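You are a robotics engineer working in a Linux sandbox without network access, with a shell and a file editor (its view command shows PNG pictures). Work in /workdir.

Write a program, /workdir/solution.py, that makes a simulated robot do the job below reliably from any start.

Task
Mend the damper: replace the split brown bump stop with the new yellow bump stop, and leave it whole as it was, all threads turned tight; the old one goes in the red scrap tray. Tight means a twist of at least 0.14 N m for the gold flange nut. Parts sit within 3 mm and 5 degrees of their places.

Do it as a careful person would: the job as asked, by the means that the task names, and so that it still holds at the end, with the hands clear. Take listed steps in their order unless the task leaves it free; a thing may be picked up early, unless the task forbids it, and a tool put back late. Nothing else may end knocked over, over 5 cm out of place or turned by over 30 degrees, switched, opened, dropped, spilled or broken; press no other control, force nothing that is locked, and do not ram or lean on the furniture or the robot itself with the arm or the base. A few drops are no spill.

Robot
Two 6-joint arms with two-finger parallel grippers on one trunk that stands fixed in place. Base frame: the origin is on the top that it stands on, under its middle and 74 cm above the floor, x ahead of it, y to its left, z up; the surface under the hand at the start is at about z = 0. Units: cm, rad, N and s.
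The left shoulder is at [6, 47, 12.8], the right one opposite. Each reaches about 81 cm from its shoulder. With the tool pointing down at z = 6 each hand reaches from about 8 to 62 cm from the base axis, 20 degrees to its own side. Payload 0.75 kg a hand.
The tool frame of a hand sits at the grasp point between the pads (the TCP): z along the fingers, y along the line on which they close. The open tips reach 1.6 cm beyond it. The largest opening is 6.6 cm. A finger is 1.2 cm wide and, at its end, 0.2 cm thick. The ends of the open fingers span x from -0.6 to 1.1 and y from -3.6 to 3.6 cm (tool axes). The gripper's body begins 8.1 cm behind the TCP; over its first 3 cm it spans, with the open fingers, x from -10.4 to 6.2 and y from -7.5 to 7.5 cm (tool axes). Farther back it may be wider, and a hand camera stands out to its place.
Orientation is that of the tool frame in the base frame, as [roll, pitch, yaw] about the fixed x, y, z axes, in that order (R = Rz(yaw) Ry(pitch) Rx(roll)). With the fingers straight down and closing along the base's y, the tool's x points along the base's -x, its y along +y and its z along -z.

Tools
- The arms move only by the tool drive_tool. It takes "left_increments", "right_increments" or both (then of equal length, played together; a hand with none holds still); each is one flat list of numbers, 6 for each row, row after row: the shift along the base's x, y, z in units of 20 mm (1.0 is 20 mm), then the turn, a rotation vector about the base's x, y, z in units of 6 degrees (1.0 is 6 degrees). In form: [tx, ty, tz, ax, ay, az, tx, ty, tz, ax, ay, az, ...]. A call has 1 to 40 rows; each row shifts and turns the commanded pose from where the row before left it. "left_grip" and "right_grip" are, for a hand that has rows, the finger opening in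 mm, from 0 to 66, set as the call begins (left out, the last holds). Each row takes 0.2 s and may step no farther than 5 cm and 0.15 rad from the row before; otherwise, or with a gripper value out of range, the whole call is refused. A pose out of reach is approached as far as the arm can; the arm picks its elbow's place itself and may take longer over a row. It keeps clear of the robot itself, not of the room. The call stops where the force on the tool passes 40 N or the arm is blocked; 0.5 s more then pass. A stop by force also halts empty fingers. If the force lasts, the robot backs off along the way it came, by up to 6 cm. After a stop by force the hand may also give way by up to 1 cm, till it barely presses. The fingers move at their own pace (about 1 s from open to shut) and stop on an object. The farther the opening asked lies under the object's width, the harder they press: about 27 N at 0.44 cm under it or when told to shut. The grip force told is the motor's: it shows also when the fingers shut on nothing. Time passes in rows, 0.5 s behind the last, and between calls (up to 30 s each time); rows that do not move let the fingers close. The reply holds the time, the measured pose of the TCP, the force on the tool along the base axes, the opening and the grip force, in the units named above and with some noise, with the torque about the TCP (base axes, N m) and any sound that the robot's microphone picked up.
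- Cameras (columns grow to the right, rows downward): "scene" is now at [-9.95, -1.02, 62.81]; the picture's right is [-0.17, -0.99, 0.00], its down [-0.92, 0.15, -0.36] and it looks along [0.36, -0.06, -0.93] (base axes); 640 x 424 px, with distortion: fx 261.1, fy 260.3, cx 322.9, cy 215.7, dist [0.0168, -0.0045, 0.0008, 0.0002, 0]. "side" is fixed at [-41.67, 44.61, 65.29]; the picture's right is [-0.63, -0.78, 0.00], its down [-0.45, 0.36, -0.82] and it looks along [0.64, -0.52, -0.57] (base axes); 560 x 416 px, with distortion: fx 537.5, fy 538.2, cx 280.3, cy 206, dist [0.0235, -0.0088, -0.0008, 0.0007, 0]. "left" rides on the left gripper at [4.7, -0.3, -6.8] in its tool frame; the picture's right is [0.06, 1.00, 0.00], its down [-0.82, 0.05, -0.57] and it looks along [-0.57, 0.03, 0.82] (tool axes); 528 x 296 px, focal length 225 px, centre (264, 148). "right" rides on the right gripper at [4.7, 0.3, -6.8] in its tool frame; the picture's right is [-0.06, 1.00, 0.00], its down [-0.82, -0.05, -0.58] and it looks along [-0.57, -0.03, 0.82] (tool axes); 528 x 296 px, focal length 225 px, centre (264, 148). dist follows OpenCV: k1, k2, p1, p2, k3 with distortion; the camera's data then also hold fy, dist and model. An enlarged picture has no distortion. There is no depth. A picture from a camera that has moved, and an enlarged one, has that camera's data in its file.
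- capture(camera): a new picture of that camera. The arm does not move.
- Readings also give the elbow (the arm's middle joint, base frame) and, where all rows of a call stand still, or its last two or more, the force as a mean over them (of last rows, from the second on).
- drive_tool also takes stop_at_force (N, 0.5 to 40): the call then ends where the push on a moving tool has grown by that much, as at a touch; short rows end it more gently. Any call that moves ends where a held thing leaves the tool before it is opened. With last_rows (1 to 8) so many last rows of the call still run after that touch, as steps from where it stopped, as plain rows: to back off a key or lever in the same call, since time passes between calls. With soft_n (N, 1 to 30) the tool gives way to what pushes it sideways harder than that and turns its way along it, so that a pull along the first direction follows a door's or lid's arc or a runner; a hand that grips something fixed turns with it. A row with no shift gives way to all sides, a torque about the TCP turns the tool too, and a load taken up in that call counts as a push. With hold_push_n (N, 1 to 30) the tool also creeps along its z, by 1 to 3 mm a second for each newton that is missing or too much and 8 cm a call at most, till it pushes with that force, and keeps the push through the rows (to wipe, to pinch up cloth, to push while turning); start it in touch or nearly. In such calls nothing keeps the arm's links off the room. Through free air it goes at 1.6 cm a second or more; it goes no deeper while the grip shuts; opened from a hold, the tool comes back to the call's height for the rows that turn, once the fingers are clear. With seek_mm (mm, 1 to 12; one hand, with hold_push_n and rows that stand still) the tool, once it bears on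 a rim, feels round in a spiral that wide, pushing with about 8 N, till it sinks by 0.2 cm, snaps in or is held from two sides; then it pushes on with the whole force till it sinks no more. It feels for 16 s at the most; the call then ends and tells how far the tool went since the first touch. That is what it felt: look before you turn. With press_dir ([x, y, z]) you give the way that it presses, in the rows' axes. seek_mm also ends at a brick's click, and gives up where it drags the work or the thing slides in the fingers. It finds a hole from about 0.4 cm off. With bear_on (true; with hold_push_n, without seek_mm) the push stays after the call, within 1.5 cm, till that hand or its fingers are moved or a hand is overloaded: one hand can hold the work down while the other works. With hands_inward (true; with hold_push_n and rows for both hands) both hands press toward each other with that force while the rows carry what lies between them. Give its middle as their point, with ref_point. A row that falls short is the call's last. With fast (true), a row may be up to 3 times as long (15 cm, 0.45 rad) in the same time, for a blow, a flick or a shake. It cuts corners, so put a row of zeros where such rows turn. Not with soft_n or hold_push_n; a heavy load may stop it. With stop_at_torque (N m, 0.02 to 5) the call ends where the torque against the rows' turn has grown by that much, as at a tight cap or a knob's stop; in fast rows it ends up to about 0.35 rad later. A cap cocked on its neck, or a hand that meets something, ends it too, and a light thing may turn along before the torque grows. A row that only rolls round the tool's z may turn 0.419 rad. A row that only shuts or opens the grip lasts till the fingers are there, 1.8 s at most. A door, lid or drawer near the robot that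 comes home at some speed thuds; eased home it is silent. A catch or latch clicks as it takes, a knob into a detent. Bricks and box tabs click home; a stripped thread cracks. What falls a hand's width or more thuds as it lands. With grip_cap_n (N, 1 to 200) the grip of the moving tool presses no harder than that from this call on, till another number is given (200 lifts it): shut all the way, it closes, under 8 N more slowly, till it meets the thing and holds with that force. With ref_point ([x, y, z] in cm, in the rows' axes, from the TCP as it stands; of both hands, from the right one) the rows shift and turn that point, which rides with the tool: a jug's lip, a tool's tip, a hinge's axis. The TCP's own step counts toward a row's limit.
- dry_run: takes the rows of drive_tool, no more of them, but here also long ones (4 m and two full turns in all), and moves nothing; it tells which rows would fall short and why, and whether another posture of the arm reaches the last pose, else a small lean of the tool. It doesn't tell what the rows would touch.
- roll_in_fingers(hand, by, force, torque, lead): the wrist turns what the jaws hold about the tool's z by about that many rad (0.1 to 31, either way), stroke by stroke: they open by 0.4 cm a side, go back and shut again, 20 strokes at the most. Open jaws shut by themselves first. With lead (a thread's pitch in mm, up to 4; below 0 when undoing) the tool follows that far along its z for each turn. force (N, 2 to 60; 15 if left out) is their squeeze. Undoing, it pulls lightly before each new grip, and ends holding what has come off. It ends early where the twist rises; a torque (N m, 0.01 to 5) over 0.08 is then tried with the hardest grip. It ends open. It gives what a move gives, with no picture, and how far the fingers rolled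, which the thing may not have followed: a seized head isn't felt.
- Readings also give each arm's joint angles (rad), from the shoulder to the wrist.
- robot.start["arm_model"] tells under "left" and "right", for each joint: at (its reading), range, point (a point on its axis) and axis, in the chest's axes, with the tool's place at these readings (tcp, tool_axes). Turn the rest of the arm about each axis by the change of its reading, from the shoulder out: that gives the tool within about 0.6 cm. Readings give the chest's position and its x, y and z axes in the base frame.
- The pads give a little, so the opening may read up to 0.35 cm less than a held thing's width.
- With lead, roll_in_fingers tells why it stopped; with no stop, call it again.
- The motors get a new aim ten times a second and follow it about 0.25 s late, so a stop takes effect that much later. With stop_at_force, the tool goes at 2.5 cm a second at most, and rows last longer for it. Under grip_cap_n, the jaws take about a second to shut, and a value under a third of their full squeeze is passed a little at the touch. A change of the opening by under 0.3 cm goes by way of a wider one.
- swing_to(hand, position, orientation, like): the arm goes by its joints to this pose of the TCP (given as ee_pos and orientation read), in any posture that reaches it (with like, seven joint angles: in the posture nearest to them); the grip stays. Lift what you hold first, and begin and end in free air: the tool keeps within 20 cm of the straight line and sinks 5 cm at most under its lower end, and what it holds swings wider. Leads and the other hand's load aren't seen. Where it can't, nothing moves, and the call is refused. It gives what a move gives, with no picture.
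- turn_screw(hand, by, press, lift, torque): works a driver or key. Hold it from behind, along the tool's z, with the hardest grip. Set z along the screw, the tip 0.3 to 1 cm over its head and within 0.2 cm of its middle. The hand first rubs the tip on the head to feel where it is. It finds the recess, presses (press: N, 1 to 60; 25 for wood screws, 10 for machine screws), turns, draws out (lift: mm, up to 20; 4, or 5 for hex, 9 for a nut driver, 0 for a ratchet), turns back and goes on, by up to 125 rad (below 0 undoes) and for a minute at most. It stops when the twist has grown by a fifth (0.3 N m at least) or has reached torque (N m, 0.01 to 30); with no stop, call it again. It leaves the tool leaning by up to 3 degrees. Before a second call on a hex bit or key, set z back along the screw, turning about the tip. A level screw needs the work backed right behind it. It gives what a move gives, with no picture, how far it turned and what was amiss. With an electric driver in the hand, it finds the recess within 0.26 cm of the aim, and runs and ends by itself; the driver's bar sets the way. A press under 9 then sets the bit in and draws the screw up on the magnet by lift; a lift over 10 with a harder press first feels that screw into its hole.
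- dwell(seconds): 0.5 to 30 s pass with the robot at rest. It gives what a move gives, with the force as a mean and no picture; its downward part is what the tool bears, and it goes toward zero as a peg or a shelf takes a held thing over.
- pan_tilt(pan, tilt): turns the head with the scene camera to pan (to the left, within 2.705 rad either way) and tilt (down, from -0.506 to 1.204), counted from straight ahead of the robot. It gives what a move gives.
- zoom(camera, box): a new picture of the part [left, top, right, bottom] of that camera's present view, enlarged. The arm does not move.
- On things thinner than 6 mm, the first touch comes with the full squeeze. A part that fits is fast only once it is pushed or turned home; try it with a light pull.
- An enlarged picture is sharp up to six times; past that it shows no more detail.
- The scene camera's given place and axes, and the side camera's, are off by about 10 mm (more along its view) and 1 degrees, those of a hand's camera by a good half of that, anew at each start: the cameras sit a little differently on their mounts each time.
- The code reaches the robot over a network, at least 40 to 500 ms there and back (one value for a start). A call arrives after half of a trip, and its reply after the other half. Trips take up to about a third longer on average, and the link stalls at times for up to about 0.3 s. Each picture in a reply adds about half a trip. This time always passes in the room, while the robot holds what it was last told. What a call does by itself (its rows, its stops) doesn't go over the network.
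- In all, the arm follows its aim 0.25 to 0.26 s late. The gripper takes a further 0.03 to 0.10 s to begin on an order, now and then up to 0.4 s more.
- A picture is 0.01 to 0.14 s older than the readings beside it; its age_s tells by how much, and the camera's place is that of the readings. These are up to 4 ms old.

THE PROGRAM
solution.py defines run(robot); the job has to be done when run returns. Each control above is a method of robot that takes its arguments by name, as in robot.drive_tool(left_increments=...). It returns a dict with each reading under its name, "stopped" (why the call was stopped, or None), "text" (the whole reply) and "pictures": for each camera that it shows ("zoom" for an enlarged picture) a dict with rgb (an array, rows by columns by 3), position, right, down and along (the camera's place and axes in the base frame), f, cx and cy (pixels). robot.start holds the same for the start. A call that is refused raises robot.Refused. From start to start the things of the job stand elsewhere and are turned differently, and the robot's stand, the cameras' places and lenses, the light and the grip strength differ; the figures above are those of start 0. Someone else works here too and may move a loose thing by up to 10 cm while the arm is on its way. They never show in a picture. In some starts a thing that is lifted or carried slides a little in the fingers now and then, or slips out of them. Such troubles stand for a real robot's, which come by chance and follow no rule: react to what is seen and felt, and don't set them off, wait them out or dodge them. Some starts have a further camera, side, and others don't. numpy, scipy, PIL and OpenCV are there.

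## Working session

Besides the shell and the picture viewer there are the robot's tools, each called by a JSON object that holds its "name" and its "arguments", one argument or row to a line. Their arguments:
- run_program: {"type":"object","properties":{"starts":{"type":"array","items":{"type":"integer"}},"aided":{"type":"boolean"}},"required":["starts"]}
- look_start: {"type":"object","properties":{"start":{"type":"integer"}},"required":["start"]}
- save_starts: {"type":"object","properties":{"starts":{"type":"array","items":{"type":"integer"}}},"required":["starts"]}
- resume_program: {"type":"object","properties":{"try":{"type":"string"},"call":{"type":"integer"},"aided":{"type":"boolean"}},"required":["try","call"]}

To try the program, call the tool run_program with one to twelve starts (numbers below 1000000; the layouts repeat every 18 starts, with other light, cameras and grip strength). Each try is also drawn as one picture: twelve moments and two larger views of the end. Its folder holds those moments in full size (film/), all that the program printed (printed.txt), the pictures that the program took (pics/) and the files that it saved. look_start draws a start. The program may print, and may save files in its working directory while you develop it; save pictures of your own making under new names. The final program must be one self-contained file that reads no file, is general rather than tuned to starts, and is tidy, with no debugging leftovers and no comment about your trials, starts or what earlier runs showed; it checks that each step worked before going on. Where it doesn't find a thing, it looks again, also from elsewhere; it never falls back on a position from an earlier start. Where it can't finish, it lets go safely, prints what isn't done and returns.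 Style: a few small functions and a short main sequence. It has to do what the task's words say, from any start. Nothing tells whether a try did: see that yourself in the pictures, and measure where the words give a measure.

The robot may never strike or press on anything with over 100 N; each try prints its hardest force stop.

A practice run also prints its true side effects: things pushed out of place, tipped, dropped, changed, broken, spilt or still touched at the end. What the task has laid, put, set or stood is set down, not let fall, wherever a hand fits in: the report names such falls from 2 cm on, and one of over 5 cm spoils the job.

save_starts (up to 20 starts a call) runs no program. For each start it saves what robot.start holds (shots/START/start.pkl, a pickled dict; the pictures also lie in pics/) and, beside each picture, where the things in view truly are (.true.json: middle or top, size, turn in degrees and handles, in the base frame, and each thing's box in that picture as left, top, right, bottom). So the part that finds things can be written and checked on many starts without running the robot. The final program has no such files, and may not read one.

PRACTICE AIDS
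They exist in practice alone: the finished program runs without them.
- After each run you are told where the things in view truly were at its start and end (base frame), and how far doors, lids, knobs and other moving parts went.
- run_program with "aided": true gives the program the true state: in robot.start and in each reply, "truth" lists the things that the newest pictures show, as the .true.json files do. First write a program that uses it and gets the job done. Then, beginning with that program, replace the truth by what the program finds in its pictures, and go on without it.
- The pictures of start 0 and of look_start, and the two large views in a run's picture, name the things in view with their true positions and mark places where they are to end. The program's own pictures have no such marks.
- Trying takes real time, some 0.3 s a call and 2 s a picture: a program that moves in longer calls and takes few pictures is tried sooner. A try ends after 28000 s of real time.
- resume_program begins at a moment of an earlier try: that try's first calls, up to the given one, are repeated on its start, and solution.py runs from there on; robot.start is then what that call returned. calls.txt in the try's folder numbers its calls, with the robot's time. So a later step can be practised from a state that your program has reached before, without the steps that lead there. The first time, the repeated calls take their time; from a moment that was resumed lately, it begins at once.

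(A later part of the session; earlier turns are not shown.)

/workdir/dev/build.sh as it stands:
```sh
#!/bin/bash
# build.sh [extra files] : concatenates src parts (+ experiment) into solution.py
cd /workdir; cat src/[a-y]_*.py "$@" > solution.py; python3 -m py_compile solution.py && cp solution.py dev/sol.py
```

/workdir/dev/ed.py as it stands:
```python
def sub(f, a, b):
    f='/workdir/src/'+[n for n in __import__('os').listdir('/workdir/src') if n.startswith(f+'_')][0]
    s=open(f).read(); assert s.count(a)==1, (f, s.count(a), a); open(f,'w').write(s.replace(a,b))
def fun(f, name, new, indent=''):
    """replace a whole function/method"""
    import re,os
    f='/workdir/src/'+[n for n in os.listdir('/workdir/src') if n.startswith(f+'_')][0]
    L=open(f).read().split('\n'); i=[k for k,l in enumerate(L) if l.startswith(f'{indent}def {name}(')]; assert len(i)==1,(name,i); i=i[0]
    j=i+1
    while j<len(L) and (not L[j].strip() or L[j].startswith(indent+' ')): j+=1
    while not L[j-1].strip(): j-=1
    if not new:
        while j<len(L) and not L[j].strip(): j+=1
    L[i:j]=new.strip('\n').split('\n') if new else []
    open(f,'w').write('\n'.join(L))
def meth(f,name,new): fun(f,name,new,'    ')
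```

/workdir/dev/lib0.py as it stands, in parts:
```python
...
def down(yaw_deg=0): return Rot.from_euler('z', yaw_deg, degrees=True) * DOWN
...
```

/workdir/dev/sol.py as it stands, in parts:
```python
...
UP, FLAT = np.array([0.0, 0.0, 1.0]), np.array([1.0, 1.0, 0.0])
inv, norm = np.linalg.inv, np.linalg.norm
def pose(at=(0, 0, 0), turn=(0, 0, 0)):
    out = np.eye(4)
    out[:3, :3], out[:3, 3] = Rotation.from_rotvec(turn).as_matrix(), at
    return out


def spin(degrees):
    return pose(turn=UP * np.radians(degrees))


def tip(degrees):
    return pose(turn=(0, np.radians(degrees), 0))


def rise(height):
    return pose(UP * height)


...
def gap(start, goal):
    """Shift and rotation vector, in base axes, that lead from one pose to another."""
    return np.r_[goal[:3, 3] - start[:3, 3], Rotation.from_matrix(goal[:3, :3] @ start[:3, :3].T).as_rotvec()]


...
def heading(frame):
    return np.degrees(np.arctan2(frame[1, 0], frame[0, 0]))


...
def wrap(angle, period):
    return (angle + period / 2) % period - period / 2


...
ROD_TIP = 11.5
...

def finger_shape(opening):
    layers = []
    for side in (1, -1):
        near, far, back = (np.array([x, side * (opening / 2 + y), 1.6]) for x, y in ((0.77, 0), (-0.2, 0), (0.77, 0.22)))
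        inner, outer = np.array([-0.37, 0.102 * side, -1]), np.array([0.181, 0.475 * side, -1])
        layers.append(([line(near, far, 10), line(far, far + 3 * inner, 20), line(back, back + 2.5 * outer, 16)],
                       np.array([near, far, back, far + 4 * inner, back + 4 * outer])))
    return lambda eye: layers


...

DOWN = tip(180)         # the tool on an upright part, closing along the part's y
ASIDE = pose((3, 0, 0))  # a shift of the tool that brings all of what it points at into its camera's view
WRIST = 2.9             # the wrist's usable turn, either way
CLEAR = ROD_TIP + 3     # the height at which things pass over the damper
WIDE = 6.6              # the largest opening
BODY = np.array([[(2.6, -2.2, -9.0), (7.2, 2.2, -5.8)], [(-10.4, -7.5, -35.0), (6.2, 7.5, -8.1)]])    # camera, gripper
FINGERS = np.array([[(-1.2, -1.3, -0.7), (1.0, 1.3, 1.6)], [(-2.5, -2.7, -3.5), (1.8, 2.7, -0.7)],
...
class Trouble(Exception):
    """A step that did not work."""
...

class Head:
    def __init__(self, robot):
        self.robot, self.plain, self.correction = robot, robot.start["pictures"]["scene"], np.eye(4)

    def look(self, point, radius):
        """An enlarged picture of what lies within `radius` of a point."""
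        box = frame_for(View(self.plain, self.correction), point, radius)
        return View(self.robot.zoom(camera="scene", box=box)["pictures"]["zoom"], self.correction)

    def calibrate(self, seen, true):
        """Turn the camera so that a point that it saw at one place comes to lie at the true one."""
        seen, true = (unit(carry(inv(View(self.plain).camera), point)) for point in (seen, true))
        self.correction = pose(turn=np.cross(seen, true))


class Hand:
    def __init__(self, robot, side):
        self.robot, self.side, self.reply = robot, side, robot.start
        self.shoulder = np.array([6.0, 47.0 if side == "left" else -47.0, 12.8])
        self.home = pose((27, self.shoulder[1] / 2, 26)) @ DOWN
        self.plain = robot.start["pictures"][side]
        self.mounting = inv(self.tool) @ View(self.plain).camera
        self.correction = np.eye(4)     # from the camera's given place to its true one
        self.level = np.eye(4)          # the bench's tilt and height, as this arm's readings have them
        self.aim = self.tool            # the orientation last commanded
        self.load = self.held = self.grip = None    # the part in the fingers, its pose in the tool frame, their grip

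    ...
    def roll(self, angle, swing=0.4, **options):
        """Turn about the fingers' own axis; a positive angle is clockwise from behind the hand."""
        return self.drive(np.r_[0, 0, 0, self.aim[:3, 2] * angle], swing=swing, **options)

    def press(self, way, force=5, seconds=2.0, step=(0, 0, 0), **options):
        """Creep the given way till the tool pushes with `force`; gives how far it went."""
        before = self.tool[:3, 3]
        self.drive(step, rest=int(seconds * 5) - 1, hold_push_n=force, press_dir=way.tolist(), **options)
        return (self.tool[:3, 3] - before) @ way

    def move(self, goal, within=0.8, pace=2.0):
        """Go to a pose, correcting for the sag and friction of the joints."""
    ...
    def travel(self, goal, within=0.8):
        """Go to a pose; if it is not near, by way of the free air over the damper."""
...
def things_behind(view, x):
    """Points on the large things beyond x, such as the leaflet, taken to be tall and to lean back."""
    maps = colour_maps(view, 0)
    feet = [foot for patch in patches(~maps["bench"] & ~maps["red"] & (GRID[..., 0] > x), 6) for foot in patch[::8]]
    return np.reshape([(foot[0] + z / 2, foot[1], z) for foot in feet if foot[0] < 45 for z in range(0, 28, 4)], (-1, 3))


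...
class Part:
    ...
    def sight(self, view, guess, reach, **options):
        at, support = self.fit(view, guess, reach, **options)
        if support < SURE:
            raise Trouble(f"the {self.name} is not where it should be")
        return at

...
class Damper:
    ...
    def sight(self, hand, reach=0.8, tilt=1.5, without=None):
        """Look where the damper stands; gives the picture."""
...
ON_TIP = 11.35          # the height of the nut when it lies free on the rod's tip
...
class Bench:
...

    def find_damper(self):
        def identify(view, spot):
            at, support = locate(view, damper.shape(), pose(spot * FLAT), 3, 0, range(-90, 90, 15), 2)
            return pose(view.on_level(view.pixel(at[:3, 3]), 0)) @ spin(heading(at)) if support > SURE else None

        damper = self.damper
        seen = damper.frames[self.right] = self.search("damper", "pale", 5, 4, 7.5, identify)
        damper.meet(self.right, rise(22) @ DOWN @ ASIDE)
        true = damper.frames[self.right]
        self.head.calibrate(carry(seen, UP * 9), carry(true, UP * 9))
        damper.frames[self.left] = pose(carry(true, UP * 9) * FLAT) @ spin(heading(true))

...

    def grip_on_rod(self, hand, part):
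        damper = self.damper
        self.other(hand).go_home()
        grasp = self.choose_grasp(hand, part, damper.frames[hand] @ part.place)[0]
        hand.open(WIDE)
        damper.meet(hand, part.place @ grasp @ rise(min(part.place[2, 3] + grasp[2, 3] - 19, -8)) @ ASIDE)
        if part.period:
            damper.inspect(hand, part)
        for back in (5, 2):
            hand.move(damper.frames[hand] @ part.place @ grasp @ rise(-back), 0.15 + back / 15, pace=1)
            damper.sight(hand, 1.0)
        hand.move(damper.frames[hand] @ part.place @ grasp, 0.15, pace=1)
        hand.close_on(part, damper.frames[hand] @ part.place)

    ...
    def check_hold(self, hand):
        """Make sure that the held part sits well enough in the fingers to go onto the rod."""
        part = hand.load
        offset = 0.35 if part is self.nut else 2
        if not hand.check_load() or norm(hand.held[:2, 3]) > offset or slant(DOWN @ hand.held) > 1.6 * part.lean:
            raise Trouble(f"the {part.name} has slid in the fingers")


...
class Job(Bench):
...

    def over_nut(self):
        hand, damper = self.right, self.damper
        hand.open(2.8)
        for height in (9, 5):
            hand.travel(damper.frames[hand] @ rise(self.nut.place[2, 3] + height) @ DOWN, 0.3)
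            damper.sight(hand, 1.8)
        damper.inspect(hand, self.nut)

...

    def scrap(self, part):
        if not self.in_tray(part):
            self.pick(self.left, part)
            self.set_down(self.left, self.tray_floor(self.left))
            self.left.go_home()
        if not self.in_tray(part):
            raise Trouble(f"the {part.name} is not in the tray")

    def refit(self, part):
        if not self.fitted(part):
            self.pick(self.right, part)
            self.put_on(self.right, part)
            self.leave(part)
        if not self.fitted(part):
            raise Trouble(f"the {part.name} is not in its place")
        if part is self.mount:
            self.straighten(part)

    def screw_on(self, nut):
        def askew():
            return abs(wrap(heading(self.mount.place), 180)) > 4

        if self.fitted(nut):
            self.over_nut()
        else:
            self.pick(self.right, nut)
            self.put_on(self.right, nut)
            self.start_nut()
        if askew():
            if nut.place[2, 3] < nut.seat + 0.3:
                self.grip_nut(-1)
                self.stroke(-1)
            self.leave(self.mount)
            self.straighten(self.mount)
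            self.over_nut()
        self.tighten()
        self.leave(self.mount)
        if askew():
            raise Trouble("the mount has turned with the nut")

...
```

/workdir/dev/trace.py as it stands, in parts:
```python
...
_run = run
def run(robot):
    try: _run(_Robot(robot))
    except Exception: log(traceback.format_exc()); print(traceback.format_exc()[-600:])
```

```bash
cd /workdir && cat > /tmp/p.py <<'EOF'
import sys; sys.path.insert(0,'dev')
from ed import *
sub('b','''        near, far, back = (np.array([x, side * (opening / 2 + y), 1.6]) for x, y in ((0.77, 0), (-0.2, 0), (0.77, 0.22)))
''','''        y = side * opening / 2
        near, far, back = np.array([(0.77, y, 1.6), (-0.2, y, 1.6), (0.77, y + 0.22 * side, 1.6)])
''')
sub('b','''def finger_shape(opening):
''','''def finger_shape(opening):
    """The ends of the two fingers, in the tool frame."""
''')
sub('e','''    return np.reshape([(foot[0] + z / 2, foot[1], z) for foot in feet if foot[0] < 45 for z in range(0, 28, 4)], (-1, 3))
''','''    points = [(foot[0] + z / 2, foot[1], z) for foot in feet if foot[0] < 45 for z in range(0, 28, 4)]
    return np.reshape(points, (-1, 3))
''')
meth('g','put_on','''
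    def on_damper(self, hand):
        """The pose of the held part in the damper's frame."""
        return inv(self.damper.frames[hand]) @ hand.tool @ hand.held

    def centred(self, hand, height):
        """The tool's pose that puts the held part on the rod's axis, and the mount in line with the foot."""
        yaw = heading(self.on_damper(hand))
        yaw -= wrap(yaw, 180) if hand.load is self.mount else 0
        return self.damper.frames[hand] @ rise(height) @ spin(yaw) @ inv(hand.held)

    def line_up(self, hand):
        """Bring the held part to just above the rod's tip."""
        hand.travel(self.damper.frames[hand] @ rise(CLEAR - (DOWN @ hand.held)[2, 3]) @ DOWN, 0.5)
        self.check_hold(hand)
        self.damper.sight(hand, 1.8, tilt=2.5)
        if hand.load is self.nut:
            hand.roll(-WRIST - hand.wrist)
        for _ in range(4):
            hand.move(self.centred(hand, ROD_TIP + 0.7), 0.1, pace=1)
            self.check_hold(hand)
            self.damper.sight(hand, tilt=1)
            if norm(self.on_damper(hand)[:2, 3]) < 0.13:
                return

    def put_on(self, hand, part):
        """Thread the held part onto the rod and lower it as far as it goes."""
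        def height():
            return self.on_damper(hand)[2, 3]

        end, stalls = ON_TIP if part is self.nut else part.seat, 0
        self.line_up(hand)
        while stalls < 3:
            sunk = hand.press(-UP, 6, 1.6, gap(hand.tool, self.centred(hand, height())))
            if sunk < 0.3 and height() > end + 0.35:
                self.check_hold(hand)
                if height() > end + 0.35:
                    stalls += 1
                    hand.press(-UP, 6, 4, seek_mm=3)
            self.damper.sight(hand, tilt=0.5)
            if sunk < 0.1 and height() < end + 0.35:
                part.place = rise(end) @ spin(heading(self.on_damper(hand)))
                self.damper.parts.insert(0, part)
                return
        raise Trouble(f"the {part.name} does not go onto the rod")
''')
sub('g','''    def find_damper(self):
''','''    def find_damper(self):
        """Find the damper with the head, then closely with the right hand, and set the head's camera by it."""
''')
sub('g','''    def grip_on_rod(self, hand, part):
''','''    def grip_on_rod(self, hand, part):
        """Take hold of the topmost part on the rod, looking again at each stage of the way down."""
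''')
sub('h','''    def refit(self, part):
''','''    def refit(self, part):
        """Put a part on its seat on the rod."""
''')
sub('h','''    def screw_on(self, nut):
''','''    def screw_on(self, nut):
        """Put the nut on and tighten it, with the mount in line under it."""
''')
sub('h','''    def scrap(self, part):
''','''    def scrap(self, part):
        """Set a part down in the tray."""
''')
sub('h','''    def over_nut(self):
''','''    def over_nut(self):
        """Bring the open right hand over the nut on the rod, and see how the nut sits."""
''')
sub('h','''def run(robot):
''','''def run(robot):
    """Do the steps in their order, and tell what is left undone."""
''')
sub('d','''DOWN = tip(180)         # the tool on an upright part, closing along the part's y
ASIDE = pose((3, 0, 0))  # a shift of the tool that brings all of what it points at into its camera's view
WRIST = 2.9             # the wrist's usable turn, either way
CLEAR = ROD_TIP + 3     # the height at which things pass over the damper
WIDE = 6.6              # the largest opening
''','''DOWN = tip(180)             # the tool on an upright part, closing along the part's y
ASIDE = pose((3, 0, 0))     # a shift of the tool that brings all of what it points at into its camera's view
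WRIST = 2.9                 # the wrist's usable turn, either way
CLEAR = ROD_TIP + 3         # the height at which things pass over the damper
WIDE = 6.6                  # the largest opening
''')
sub('d','''class Head:
''','''class Head:
    """The scene camera."""

''')
sub('d','''class Hand:
''','''class Hand:
    """An arm with its gripper and its camera."""

''')
EOF
python3 /tmp/p.py; dev/build.sh dev/trace.py; awk 'length>120{print FILENAME": "FNR": "length}' src/*.py
```

```text
(no output)
```

{"name": "run_program", "arguments": {
  "starts": [54,55,56,57,58,59,60,61,62,63,64,65]
}}

```text
start 54: the program ran to its end; ended at 605 s after 436 calls; force stops 0; side effects: none; picture: runs/032_start54/film.png
truly, at the start (base frame, cm): yellow bump stop middle [25.5, -19.5, 2.8], turned -28.0 degrees; top mount middle [18.0, 0.0, 9.2], turned -90.0 degrees; gold flange nut middle [18.0, 0.0, 10.9], turned -90.0 degrees; split brown bump stop middle [18.0, 0.0, 4.6], turned -90.0 degrees; scrap top [19.5, 24.0, 0.4], turned -90.0 degrees; leaflet middle [45.5, -11.2, 13.3], turned -74.0 degrees; red scrap tray middle [19.5, 24.0, 1.8], turned -90.0 degrees
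truly, at the end (base frame, cm): yellow bump stop middle [18.0, 0.0, 4.6], turned -31.0 degrees; top mount middle [18.0, -0.1, 9.2], turned -90.0 degrees; gold flange nut middle [18.0, 0.0, 10.9], turned 19.0 degrees; split brown bump stop middle [19.2, 26.4, 3.2], turned -122.0 degrees; scrap top [19.5, 24.0, 0.4], turned -90.0 degrees; red scrap tray middle [19.5, 24.0, 1.8], turned -90.0 degrees; leaflet middle [45.5, -11.2, 13.3], turned -74.0 degrees; carton of spacers middle [50.5, 52.0, 2.1], turned -83.0 degrees; carton of bushes middle [59.5, 43.0, 1.8], turned -92.0 degrees; carton of split pins middle [59.0, -42.0, 1.5], turned -94.0 degrees

start 55: the program ran to its end; ended at 649 s after 464 calls; force stops 0; side effects: none; picture: runs/032_start55/film.png
truly, at the start (base frame, cm): yellow bump stop middle [16.5, -20.5, 2.8], turned -179.0 degrees; top mount middle [18.0, -10.0, 9.2], turned -90.0 degrees; gold flange nut middle [18.0, -10.0, 10.9], turned -90.0 degrees; split brown bump stop middle [18.0, -10.0, 4.6], turned -90.0 degrees; scrap top [19.5, 14.0, 0.4], turned -90.0 degrees; leaflet middle [38.6, -1.2, 13.3], turned -89.0 degrees; red scrap tray middle [19.5, 14.0, 1.8], turned -90.0 degrees
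truly, at the end (base frame, cm): yellow bump stop middle [18.0, -10.0, 4.6], turned -176.0 degrees; top mount middle [18.0, -10.0, 9.2], turned -90.0 degrees; gold flange nut middle [18.0, -10.0, 10.9], turned 109.0 degrees; split brown bump stop middle [19.5, 15.3, 3.2], turned -30.0 degrees; scrap top [19.5, 14.0, 0.4], turned -90.0 degrees; red scrap tray middle [19.5, 14.0, 1.8], turned -90.0 degrees; leaflet middle [38.6, -1.2, 13.3], turned -89.0 degrees; carton of spacers middle [50.5, 42.0, 2.1], turned -83.0 degrees; carton of bushes middle [59.5, 33.0, 1.8], turned -92.0 degrees
refit: the mount slipped out of the fingers

start 56: the program ran to its end; ended at 596 s after 411 calls; force stops 0; side effects: none; picture: runs/032_start56/film.png
truly, at the start (base frame, cm): yellow bump stop middle [27.3, -6.1, 2.8], turned 126.0 degrees; top mount middle [18.0, -10.0, 9.2], turned -90.0 degrees; gold flange nut middle [18.0, -10.0, 10.9], turned -90.0 degrees; split brown bump stop middle [18.0, -10.0, 4.6], turned -90.0 degrees; scrap top [19.5, 14.0, 0.4], turned -90.0 degrees; leaflet middle [50.0, -8.7, 13.3], turned -88.0 degrees; red scrap tray middle [19.5, 14.0, 1.8], turned -90.0 degrees
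truly, at the end (base frame, cm): yellow bump stop middle [18.0, -10.0, 4.6], turned 108.0 degrees; top mount middle [18.0, -10.0, 9.2], turned -91.0 degrees; gold flange nut middle [18.0, -10.0, 10.9], turned 75.0 degrees; split brown bump stop middle [18.0, 13.1, 3.2], turned -48.0 degrees; scrap top [19.6, 13.9, 0.4], turned -90.0 degrees; red scrap tray middle [19.6, 13.9, 1.8], turned -90.0 degrees; leaflet middle [50.0, -8.7, 13.3], turned -88.0 degrees; carton of spacers middle [50.5, 42.0, 2.1], turned -83.0 degrees; carton of bushes middle [59.5, 33.0, 1.8], turned -92.0 degrees

start 57: the program ran to its end; ended at 595 s after 397 calls; force stops 0; side effects: none; picture: runs/032_start57/film.png
truly, at the start (base frame, cm): yellow bump stop middle [3.7, -24.2, 2.8], turned -179.0 degrees; top mount middle [23.0, -5.0, 9.2], turned -90.0 degrees; gold flange nut middle [23.0, -5.0, 10.9], turned -90.0 degrees; split brown bump stop middle [23.0, -5.0, 4.6], turned -90.0 degrees; scrap top [24.5, 19.0, 0.4], turned -90.0 degrees; red scrap tray middle [24.5, 19.0, 1.8], turned -90.0 degrees; leaflet middle [55.7, -0.2, 13.3], turned -83.0 degrees
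truly, at the end (base frame, cm): yellow bump stop middle [23.0, -5.0, 4.6], turned -179.0 degrees; top mount middle [23.0, -5.0, 9.2], turned -91.0 degrees; gold flange nut middle [23.0, -5.0, 10.9], turned -54.0 degrees; split brown bump stop middle [22.8, 17.3, 3.2], turned -59.0 degrees; scrap top [24.5, 19.0, 0.4], turned -90.0 degrees; red scrap tray middle [24.5, 19.0, 1.8], turned -90.0 degrees; leaflet middle [55.7, -0.2, 13.3], turned -83.0 degrees; carton of spacers middle [55.5, 47.0, 2.1], turned -83.0 degrees

start 58: the program ran to its end; ended at 578 s after 367 calls; force stops 0; side effects: none; picture: runs/032_start58/film.png
truly, at the start (base frame, cm): yellow bump stop middle [0.1, -13.2, 2.8], turned -63.0 degrees; top mount middle [18.0, -10.0, 9.2], turned -90.0 degrees; gold flange nut middle [18.0, -10.0, 10.9], turned -90.0 degrees; split brown bump stop middle [18.0, -10.0, 4.6], turned -90.0 degrees; scrap top [19.5, 14.0, 0.4], turned -90.0 degrees; carton of spacers middle [50.5, 42.0, 2.1], turned -83.0 degrees; leaflet middle [52.2, -6.8, 13.3], turned -91.0 degrees; carton of gaiters middle [59.0, 44.0, 1.5], turned -87.0 degrees; carton of bushes middle [59.5, 33.0, 1.8], turned -92.0 degrees
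truly, at the end (base frame, cm): yellow bump stop middle [18.0, -10.0, 4.6], turned -19.0 degrees; top mount middle [18.0, -10.0, 9.2], turned -91.0 degrees; gold flange nut middle [18.0, -10.0, 10.9], turned 14.0 degrees; split brown bump stop middle [19.5, 14.1, 3.2], turned -46.0 degrees; scrap top [19.6, 13.9, 0.4], turned -90.0 degrees; red scrap tray middle [19.6, 13.9, 1.8], turned -90.0 degrees; leaflet middle [52.2, -6.8, 13.3], turned -91.0 degrees; carton of spacers middle [50.5, 42.0, 2.1], turned -83.0 degrees; carton of bushes middle [59.5, 33.0, 1.8], turned -92.0 degrees

start 59: the program ran to its end; ended at 664 s after 412 calls; force stops 0; side effects: none; picture: runs/032_start59/film.png
truly, at the start (base frame, cm): yellow bump stop middle [23.3, 4.6, 2.8], turned -135.0 degrees; top mount middle [23.0, -5.0, 9.2], turned -90.0 degrees; gold flange nut middle [23.0, -5.0, 10.9], turned -90.0 degrees; split brown bump stop middle [23.0, -5.0, 4.6], turned -90.0 degrees; scrap top [24.5, 19.0, 0.4], turned -90.0 degrees; red scrap tray middle [24.5, 19.0, 1.8], turned -90.0 degrees; leaflet middle [54.3, 5.7, 13.3], turned -73.0 degrees; carton of spacers middle [55.5, 47.0, 2.1], turned -83.0 degrees; carton of bushes middle [64.5, 38.0, 1.8], turned -92.0 degrees
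truly, at the end (base frame, cm): yellow bump stop middle [23.0, -5.0, 4.6], turned 132.0 degrees; top mount middle [23.0, -5.0, 9.2], turned -90.0 degrees; gold flange nut middle [23.0, -5.0, 10.9], turned -106.0 degrees; split brown bump stop middle [23.3, 19.0, 3.2], turned -31.0 degrees; scrap top [24.6, 18.9, 0.4], turned -90.0 degrees; red scrap tray middle [24.6, 18.9, 1.8], turned -90.0 degrees; leaflet middle [54.3, 5.7, 13.3], turned -73.0 degrees; carton of spacers middle [55.5, 47.0, 2.1], turned -83.0 degrees
lay_aside: the mount slipped out of the fingers

start 60: the program ran to its end; ended at 708 s after 445 calls; force stops 0; side effects: none; picture: runs/032_start60/film.png
truly, at the start (base frame, cm): yellow bump stop middle [26.8, -18.0, 2.8], turned -48.0 degrees; top mount middle [23.0, -10.0, 9.2], turned -90.0 degrees; gold flange nut middle [23.0, -10.0, 10.9], turned -90.0 degrees; split brown bump stop middle [23.0, -10.0, 4.6], turned -90.0 degrees; scrap top [24.5, 14.0, 0.4], turned -90.0 degrees; leaflet middle [49.1, -1.8, 13.3], turned -100.0 degrees; red scrap tray middle [24.5, 14.0, 1.8], turned -90.0 degrees
truly, at the end (base frame, cm): yellow bump stop middle [23.0, -10.0, 4.6], turned 14.0 degrees; top mount middle [23.0, -10.0, 9.2], turned -91.0 degrees; gold flange nut middle [23.0, -10.0, 10.9], turned 64.0 degrees; split brown bump stop middle [24.7, 14.4, 3.2], turned -48.0 degrees; scrap top [24.6, 13.9, 0.4], turned -90.0 degrees; red scrap tray middle [24.6, 13.9, 1.8], turned -90.0 degrees; leaflet middle [49.1, -1.8, 13.3], turned -100.0 degrees; carton of spacers middle [55.5, 42.0, 2.1], turned -83.0 degrees
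refit: the mount slipped out of the fingers
refit: the mount slipped out of the fingers

start 61: the program ran to its end; ended at 612 s after 410 calls; force stops 0; side effects: none; picture: runs/032_start61/film.png
truly, at the start (base frame, cm): yellow bump stop middle [8.3, -9.6, 2.8], turned 75.0 degrees; top mount middle [18.0, -5.0, 9.2], turned -90.0 degrees; gold flange nut middle [18.0, -5.0, 10.9], turned -90.0 degrees; split brown bump stop middle [18.0, -5.0, 4.6], turned -90.0 degrees; scrap top [19.5, 19.0, 0.4], turned -90.0 degrees; leaflet middle [46.2, 7.5, 13.3], turned -90.0 degrees; red scrap tray middle [19.5, 19.0, 1.8], turned -90.0 degrees; carton of bushes middle [59.5, 38.0, 1.8], turned -92.0 degrees; carton of spacers middle [50.5, 47.0, 2.1], turned -83.0 degrees
truly, at the end (base frame, cm): yellow bump stop middle [18.0, -5.0, 4.6], turned 90.0 degrees; top mount middle [18.0, -5.0, 9.2], turned -91.0 degrees; gold flange nut middle [18.0, -5.0, 10.9], turned 78.0 degrees; split brown bump stop middle [18.6, 18.6, 3.2], turned -92.0 degrees; scrap top [19.6, 18.9, 0.4], turned -90.0 degrees; red scrap tray middle [19.6, 18.9, 1.8], turned -90.0 degrees; leaflet middle [46.2, 7.5, 13.3], turned -90.0 degrees; carton of spacers middle [50.5, 47.0, 2.1], turned -83.0 degrees; carton of bushes middle [59.5, 38.0, 1.8], turned -92.0 degrees

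start 62: the program ran to its end; ended at 622 s after 388 calls; force stops 0; side effects: none; picture: runs/032_start62/film.png
truly, at the start (base frame, cm): yellow bump stop middle [26.0, -14.4, 2.8], turned 147.0 degrees; top mount middle [23.0, -5.0, 9.2], turned -90.0 degrees; gold flange nut middle [23.0, -5.0, 10.9], turned -90.0 degrees; split brown bump stop middle [23.0, -5.0, 4.6], turned -90.0 degrees; scrap top [24.5, 19.0, 0.4], turned -90.0 degrees; leaflet middle [44.7, -2.7, 13.3], turned -93.0 degrees; red scrap tray middle [24.5, 19.0, 1.8], turned -90.0 degrees
truly, at the end (base frame, cm): yellow bump stop middle [23.0, -5.0, 4.6], turned -133.0 degrees; top mount middle [23.0, -5.0, 9.2], turned -90.0 degrees; gold flange nut middle [23.0, -5.0, 10.9], turned 2.0 degrees; split brown bump stop middle [23.2, 19.7, 3.2], turned -65.0 degrees; scrap top [24.6, 19.0, 0.4], turned -90.0 degrees; red scrap tray middle [24.6, 19.0, 1.8], turned -90.0 degrees; leaflet middle [44.7, -2.7, 13.3], turned -93.0 degrees; carton of spacers middle [55.5, 47.0, 2.1], turned -83.0 degrees

start 63: the program ran to its end; ended at 783 s after 570 calls; force stops 0; side effects: none; picture: runs/032_start63/film.png
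truly, at the start (base frame, cm): yellow bump stop middle [23.4, -17.3, 2.8], turned 62.0 degrees; top mount middle [18.0, -10.0, 9.2], turned -90.0 degrees; gold flange nut middle [18.0, -10.0, 10.9], turned -90.0 degrees; split brown bump stop middle [18.0, -10.0, 4.6], turned -90.0 degrees; scrap top [19.5, 14.0, 0.4], turned -90.0 degrees; carton of spacers middle [50.5, 42.0, 2.1], turned -83.0 degrees; leaflet middle [47.0, -5.9, 13.3], turned -98.0 degrees; carton of gaiters middle [59.0, 44.0, 1.5], turned -87.0 degrees; carton of bushes middle [59.5, 33.0, 1.8], turned -92.0 degrees; carton of split pins middle [59.0, -52.0, 1.5], turned -94.0 degrees
truly, at the end (base frame, cm): yellow bump stop middle [18.0, -10.0, 4.6], turned 72.0 degrees; top mount middle [18.0, -10.1, 9.2], turned -90.0 degrees; gold flange nut middle [18.0, -10.0, 10.9], turned 72.0 degrees; split brown bump stop middle [16.2, 13.0, 3.2], turned -49.0 degrees; scrap top [19.6, 13.9, 0.4], turned -90.0 degrees; red scrap tray middle [19.6, 13.9, 1.8], turned -90.0 degrees; leaflet middle [47.0, -5.9, 13.3], turned -98.0 degrees; carton of spacers middle [50.5, 42.0, 2.1], turned -83.0 degrees; carton of bushes middle [59.5, 33.0, 1.8], turned -92.0 degrees
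lay_aside: the nut slipped out of the fingers
lay_aside: the nut is not where it should be
lay_aside: the mount slipped out of the fingers
lay_aside: the mount slipped out of the fingers
lay_aside: the mount slipped out of the fingers

start 64: the program ran to its end; ended at 675 s after 423 calls; force stops 0; side effects: none; picture: runs/032_start64/film.png
truly, at the start (base frame, cm): yellow bump stop middle [10.4, -15.1, 2.8], turned 145.0 degrees; top mount middle [23.0, -10.0, 9.2], turned -90.0 degrees; gold flange nut middle [23.0, -10.0, 10.9], turned -90.0 degrees; split brown bump stop middle [23.0, -10.0, 4.6], turned -90.0 degrees; scrap top [24.5, 14.0, 0.4], turned -90.0 degrees; leaflet middle [48.4, 0.3, 13.3], turned -92.0 degrees; red scrap tray middle [24.5, 14.0, 1.8], turned -90.0 degrees
truly, at the end (base frame, cm): yellow bump stop middle [23.0, -10.0, 4.6], turned 124.0 degrees; top mount middle [23.0, -10.1, 9.2], turned -90.0 degrees; gold flange nut middle [23.0, -10.0, 10.9], turned 71.0 degrees; split brown bump stop middle [20.6, 12.8, 3.2], turned -42.0 degrees; scrap top [24.5, 14.0, 0.4], turned -90.0 degrees; red scrap tray middle [24.5, 14.0, 1.8], turned -90.0 degrees; leaflet middle [48.4, 0.3, 13.3], turned -92.0 degrees; carton of spacers middle [55.5, 42.0, 2.1], turned -83.0 degrees
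lay_aside: the mount slipped out of the fingers

start 65: the program ran to its end; ended at 632 s after 448 calls; force stops 0; side effects: none; picture: runs/032_start65/film.png
truly, at the start (base frame, cm): yellow bump stop middle [30.7, -11.2, 2.8], turned 124.0 degrees; top mount middle [23.0, 0.0, 9.2], turned -90.0 degrees; gold flange nut middle [23.0, 0.0, 10.9], turned -90.0 degrees; split brown bump stop middle [23.0, 0.0, 4.6], turned -90.0 degrees; scrap top [24.5, 24.0, 0.4], turned -90.0 degrees; red scrap tray middle [24.5, 24.0, 1.8], turned -90.0 degrees; leaflet middle [50.3, -4.1, 13.3], turned -93.0 degrees
truly, at the end (base frame, cm): yellow bump stop middle [23.0, 0.0, 4.6], turned 129.0 degrees; top mount middle [23.0, 0.0, 9.2], turned -90.0 degrees; gold flange nut middle [23.0, 0.0, 10.9], turned 69.0 degrees; split brown bump stop middle [23.1, 24.1, 3.2], turned -92.0 degrees; scrap top [24.5, 24.0, 0.4], turned -90.0 degrees; red scrap tray middle [24.5, 24.0, 1.8], turned -90.0 degrees; leaflet middle [50.3, -4.1, 13.3], turned -93.0 degrees
```

```bash
cd /workdir; sed -n '/> screw_on/,$p' runs/032_start55/trace.txt | grep -v "fit\|choose\|inspect" | cut -c1-120 | tail -42; for s in 55 59 60 63 64; do echo "=== $s"; grep "close_on mount\|check_load\|mount slipped\|SOUND\|left the tool\|> set_down\|> put_on\|survey right mount\|find mount" runs/032_start$s/trace.txt | grep -v "TROUBLE in \(refit\|lay_aside\)" | grep -B3 -A3 "slipped" | cut -c1-110; done
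```

```text
[328 422s] > screw_on nut
[328 422s] > fetch right nut
[328 422s] > lift right nut
[333 431s]    survey right nut   [  4.98 -17.47  -0.26] h1 s3 {}
[341 438s]    close_on nut  2.07 33.1 [ -0.04   0.04  -1.86  -0.1   -0.21 119.66]
[341 438s] > put_on right nut
[345 445s]    check_load  True [  0.19   0.01  -1.61   0.09  -0.25 102.66]
[350 451s]    check_load  True [ 0.09 -0.12 -1.72 -0.03 -0.26 98.27]
[359 457s]    check_load  True [ 0.17 -0.09 -1.64  0.1  -0.14 98.01]
[361 460s]    press     0.95 z 12.95 [-1.5 -2.8 14.6] [ -0.07  -0.02  11.32   1.43  -0.21 -24.76]
[363 462s]    press     0.02 z 12.93 [-1.9 -3.2  7.6] [ -0.02  -0.05  11.27   0.08   0.11 -24.79]
[364 462s] > start_nut 
[365 466s]    stroke  0.002 [ 0.5 -0.6  3.8] open 2.01
[366 468s]    press  0.0 z 12.72 [-0.6  1.9 -3.8] [-0.06 -0.11 11.08 -0.61  0.42  4.03]
[366 468s] > tighten 
[380 484s]    grip_nut  11.2 7 open 1.6 33.0 q7 -2.0 
[381 492s]    stroke  0.075 [-2.6 -6.4  5. ] open 1.6
[396 508s]    grip_nut  11.17 85 open 1.6 33.4 q7 -2.33 
[397 521s]    stroke  0.047 [1.5 1.6 0. ] open 1.6
[405 532s]    grip_nut  10.99 145 open 1.6 33.3 q7 -2.33 
[406 540s]    stroke  0.032 [ 0.1  0.2 -0.9] open 1.6
[416 552s]    grip_nut  10.82 -153 open 1.6 32.6 q7 -2.34 
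[417 565s]    stroke  0.023 [-1.3 -5.6  3.1] open 1.6
[425 576s]    grip_nut  10.68 -93 open 1.6 32.9 q7 -2.37 
[426 583s]    stroke  0.013 [ 1.5  6.6 -9.2] open 1.6
[433 594s]    grip_nut  10.56 -33 open 1.6 33.2 q7 -2.34 
[434 605s]    stroke  0.011 [0.1 2.2 6.2] open 1.6
[443 617s]    grip_nut  10.45 26 open 1.6 33.7 q7 -2.34 
[444 619s] STOP stopped in row 8 (right hand): the torque grew by the amount asked; the commanded pose is now the measur
[444 619s]    stroke  -0.115 [-0.3  1.7  1.4] open 1.6
[445 621s]    step -1.39 0.109 1.6
[446 622s]    step -1.36 0.093 1.6
[447 624s]    step -1.32 0.127 1.6
[448 626s]    step -1.28 0.156 1.6
[449 627s]    step -1.24 0.181 1.6
[450 629s]    step -1.2 0.194 1.6
[451 630s]    step -1.16 0.255 1.6
[452 632s]    step -1.12 0.261 1.6
[459 640s] > draw_back 
=== 55
[243 327s]    close_on mount  4.73 33.2 [-0.03  0.01 -2.46  0.15 -0.1  -0.04]
[243 327s] > put_on right mount
[244 329s] STOP stopped in row 8 (right hand): the held thing left the tool; the commanded pose is now the mea
[244 329s] TROUBLE in put_on right mount the mount slipped out of the fingers
[257 347s]    find mount [ 25.94 -34.75  -0.13] h-2 s1 {}
[261 355s]    survey right mount   [ 25.36 -34.94  -0.05] h0 s3 {}
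[269 362s]    close_on mount  4.73 32.9 [ 0.07 -0.11 -2.56 -0.07  0.22  0.23]
=== 59
[128 198s]    close_on mount  4.75 32.7 [ -0.24   0.1   -2.5    0.11  -0.09 179.92]
[130 201s] > set_down right 
[134 207s]    check_load  True [  -0.25    0.13   -2.55    1.03   -0.39 -176.51]
[135 209s] TROUBLE in set_down right  the mount slipped out of the fingers
[136 210s] STOP stopped in row 2 (right hand): the held thing left the tool; the commanded pose is now the mea
[148 230s]    find mount [ 21.06 -21.32   0.03] h6 s1 {}
[152 238s]    survey right mount   [ 21.27 -21.     0.01] h3 s2 {}
=== 60
[240 363s]    close_on mount  4.75 29.7 [ 0.08 -0.07 -2.59  0.07  0.05 -0.05]
[240 363s] > put_on right mount
[241 365s] STOP stopped in row 8 (right hand): the held thing left the tool; the commanded pose is now the mea
[241 365s] TROUBLE in put_on right mount the mount slipped out of the fingers
[253 382s]    find mount [ 18.59 -25.11  -0.13] h1 s1 {}
[257 390s]    survey right mount   [ 18.43 -25.05  -0.01] h2 s2 {}
[265 399s]    close_on mount  4.75 30.2 [ 0.    0.   -2.46 -0.2   0.17 -0.05]
[265 399s] > put_on right mount
[266 402s] STOP stopped in row 8 (right hand): the held thing left the tool; the commanded pose is now the mea
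[266 402s] TROUBLE in put_on right mount the mount slipped out of the fingers
[278 418s]    find mount [ 18.24 -25.52  -0.13] h2 s1 {}
[282 427s]    survey right mount   [ 18.06 -25.47   0.03] h2 s2 {}
[290 435s]    close_on mount  4.75 29.5 [ 0.04  0.03 -2.55 -0.06 -0.08 -0.25]
=== 63
[209 272s]    check_load  True [  -0.2     0.19   -1.93    0.28   -0.19 -120.83]
[211 274s]    check_load  True [  -0.17    0.17   -1.96    0.41   -0.28 -120.23]
[231 301s]    close_on mount  4.74 32.7 [   0.04    0.13   -2.54   -0.18    0.51 -179.65]
[232 304s] TROUBLE in take_off right mount the mount slipped out of the fingers
[233 305s] STOP stopped in row 4 (right hand): the held thing left the tool; the commanded pose is now the mea
[259 335s]    close_on mount  4.74 32.6 [-0.03  0.08 -2.51  0.23  0.21  0.19]
[261 338s] > set_down right 
[264 343s] SOUND heard: thud
[264 343s] TROUBLE in set_down right  the mount slipped out of the fingers
[265 345s] STOP stopped in row 3 (right hand): the held thing left the tool; the commanded pose is now the mea
[276 360s]    find mount [ 11.53 -24.41   0.07] h18 s3 {}
[280 367s]    survey right mount   [ 11.89 -24.63   0.05] h14 s5 {}
[288 374s]    close_on mount  4.74 32.7 [-0.05  0.09 -2.52  0.37  0.25 -0.01]
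[289 374s] > set_down right 
[290 377s] STOP stopped in row 8 (right hand): the held thing left the tool; the commanded pose is now the mea
[290 377s] TROUBLE in set_down right  the mount slipped out of the fingers
[303 394s]    find mount [ 12.17 -24.35   0.07] h18 s3 {}
[307 401s]    survey right mount   [ 12.59 -24.55   0.05] h14 s5 {}
[315 408s]    close_on mount  4.73 32.8 [ 0.05 -0.04 -2.54  0.14  0.11  0.06]
=== 64
[118 179s]    check_load  True [-0.08 -0.06 -2.24 -0.05  0.5  -0.35]
[137 210s]    close_on mount  4.74 32.7 [-0.11  0.03 -2.44 -0.11  0.05 -0.01]
[138 213s] STOP stopped in row 11 (right hand): the held thing left the tool; the commanded pose is now the me
[138 213s] TROUBLE in take_off right mount the mount slipped out of the fingers
[165 249s]    close_on mount  4.74 32.4 [-0.03  0.04 -2.54  0.17  0.11  0.18]
[167 252s] > set_down right 
[171 258s]    check_load  True [ 0.2   0.06 -2.54  0.11 -0.19  0.33]
```

```bash
cd /workdir && ls && cat dev/build.sh
```

```text
__pycache__
dev
fit_001.jpg
fit_002.jpg
fit_003.jpg
fit_004.jpg
fit_005.jpg
fit_006.jpg
fit_007.jpg
fit_008.jpg
fit_009.jpg
fit_010.jpg
fit_011.jpg
fit_012.jpg
fit_013.jpg
fit_014.jpg
fit_015.jpg
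fit_016.jpg
fit_017.jpg
fit_018.jpg
fit_019.jpg
fit_020.jpg
fit_021.jpg
fit_022.jpg
fit_023.jpg
fit_024.jpg
fit_025.jpg
fit_026.jpg
fit_027.jpg
fit_028.jpg
fit_029.jpg
fit_030.jpg
fit_031.jpg
fit_032.jpg
fit_033.jpg
fit_034.jpg
fit_035.jpg
fit_036.jpg
fit_037.jpg
fit_038.jpg
fit_039.jpg
fit_040.jpg
fit_041.jpg
fit_042.jpg
fit_043.jpg
fit_044.jpg
fit_045.jpg
fit_046.jpg
fit_047.jpg
fit_048.jpg
fit_049.jpg
fit_050.jpg
fit_051.jpg
fit_052.jpg
fit_053.jpg
fit_054.jpg
fit_055.jpg
fit_056.jpg
fit_057.jpg
fit_058.jpg
fit_059.jpg
fit_060.jpg
fit_061.jpg
fit_062.jpg
fit_063.jpg
fit_064.jpg
fit_065.jpg
fit_066.jpg
fit_067.jpg
fit_068.jpg
fit_069.jpg
fit_070.jpg
fit_071.jpg
fit_072.jpg
fit_073.jpg
fit_074.jpg
fit_075.jpg
fit_076.jpg
fit_077.jpg
pics
runs
shots
solution.py
src
start0
trace.txt
#!/bin/bash
# build.sh [extra files] : concatenates src parts (+ experiment) into solution.py
cd /workdir; cat src/[a-y]_*.py "$@" > solution.py; python3 -m py_compile solution.py && cp solution.py dev/sol.py
```

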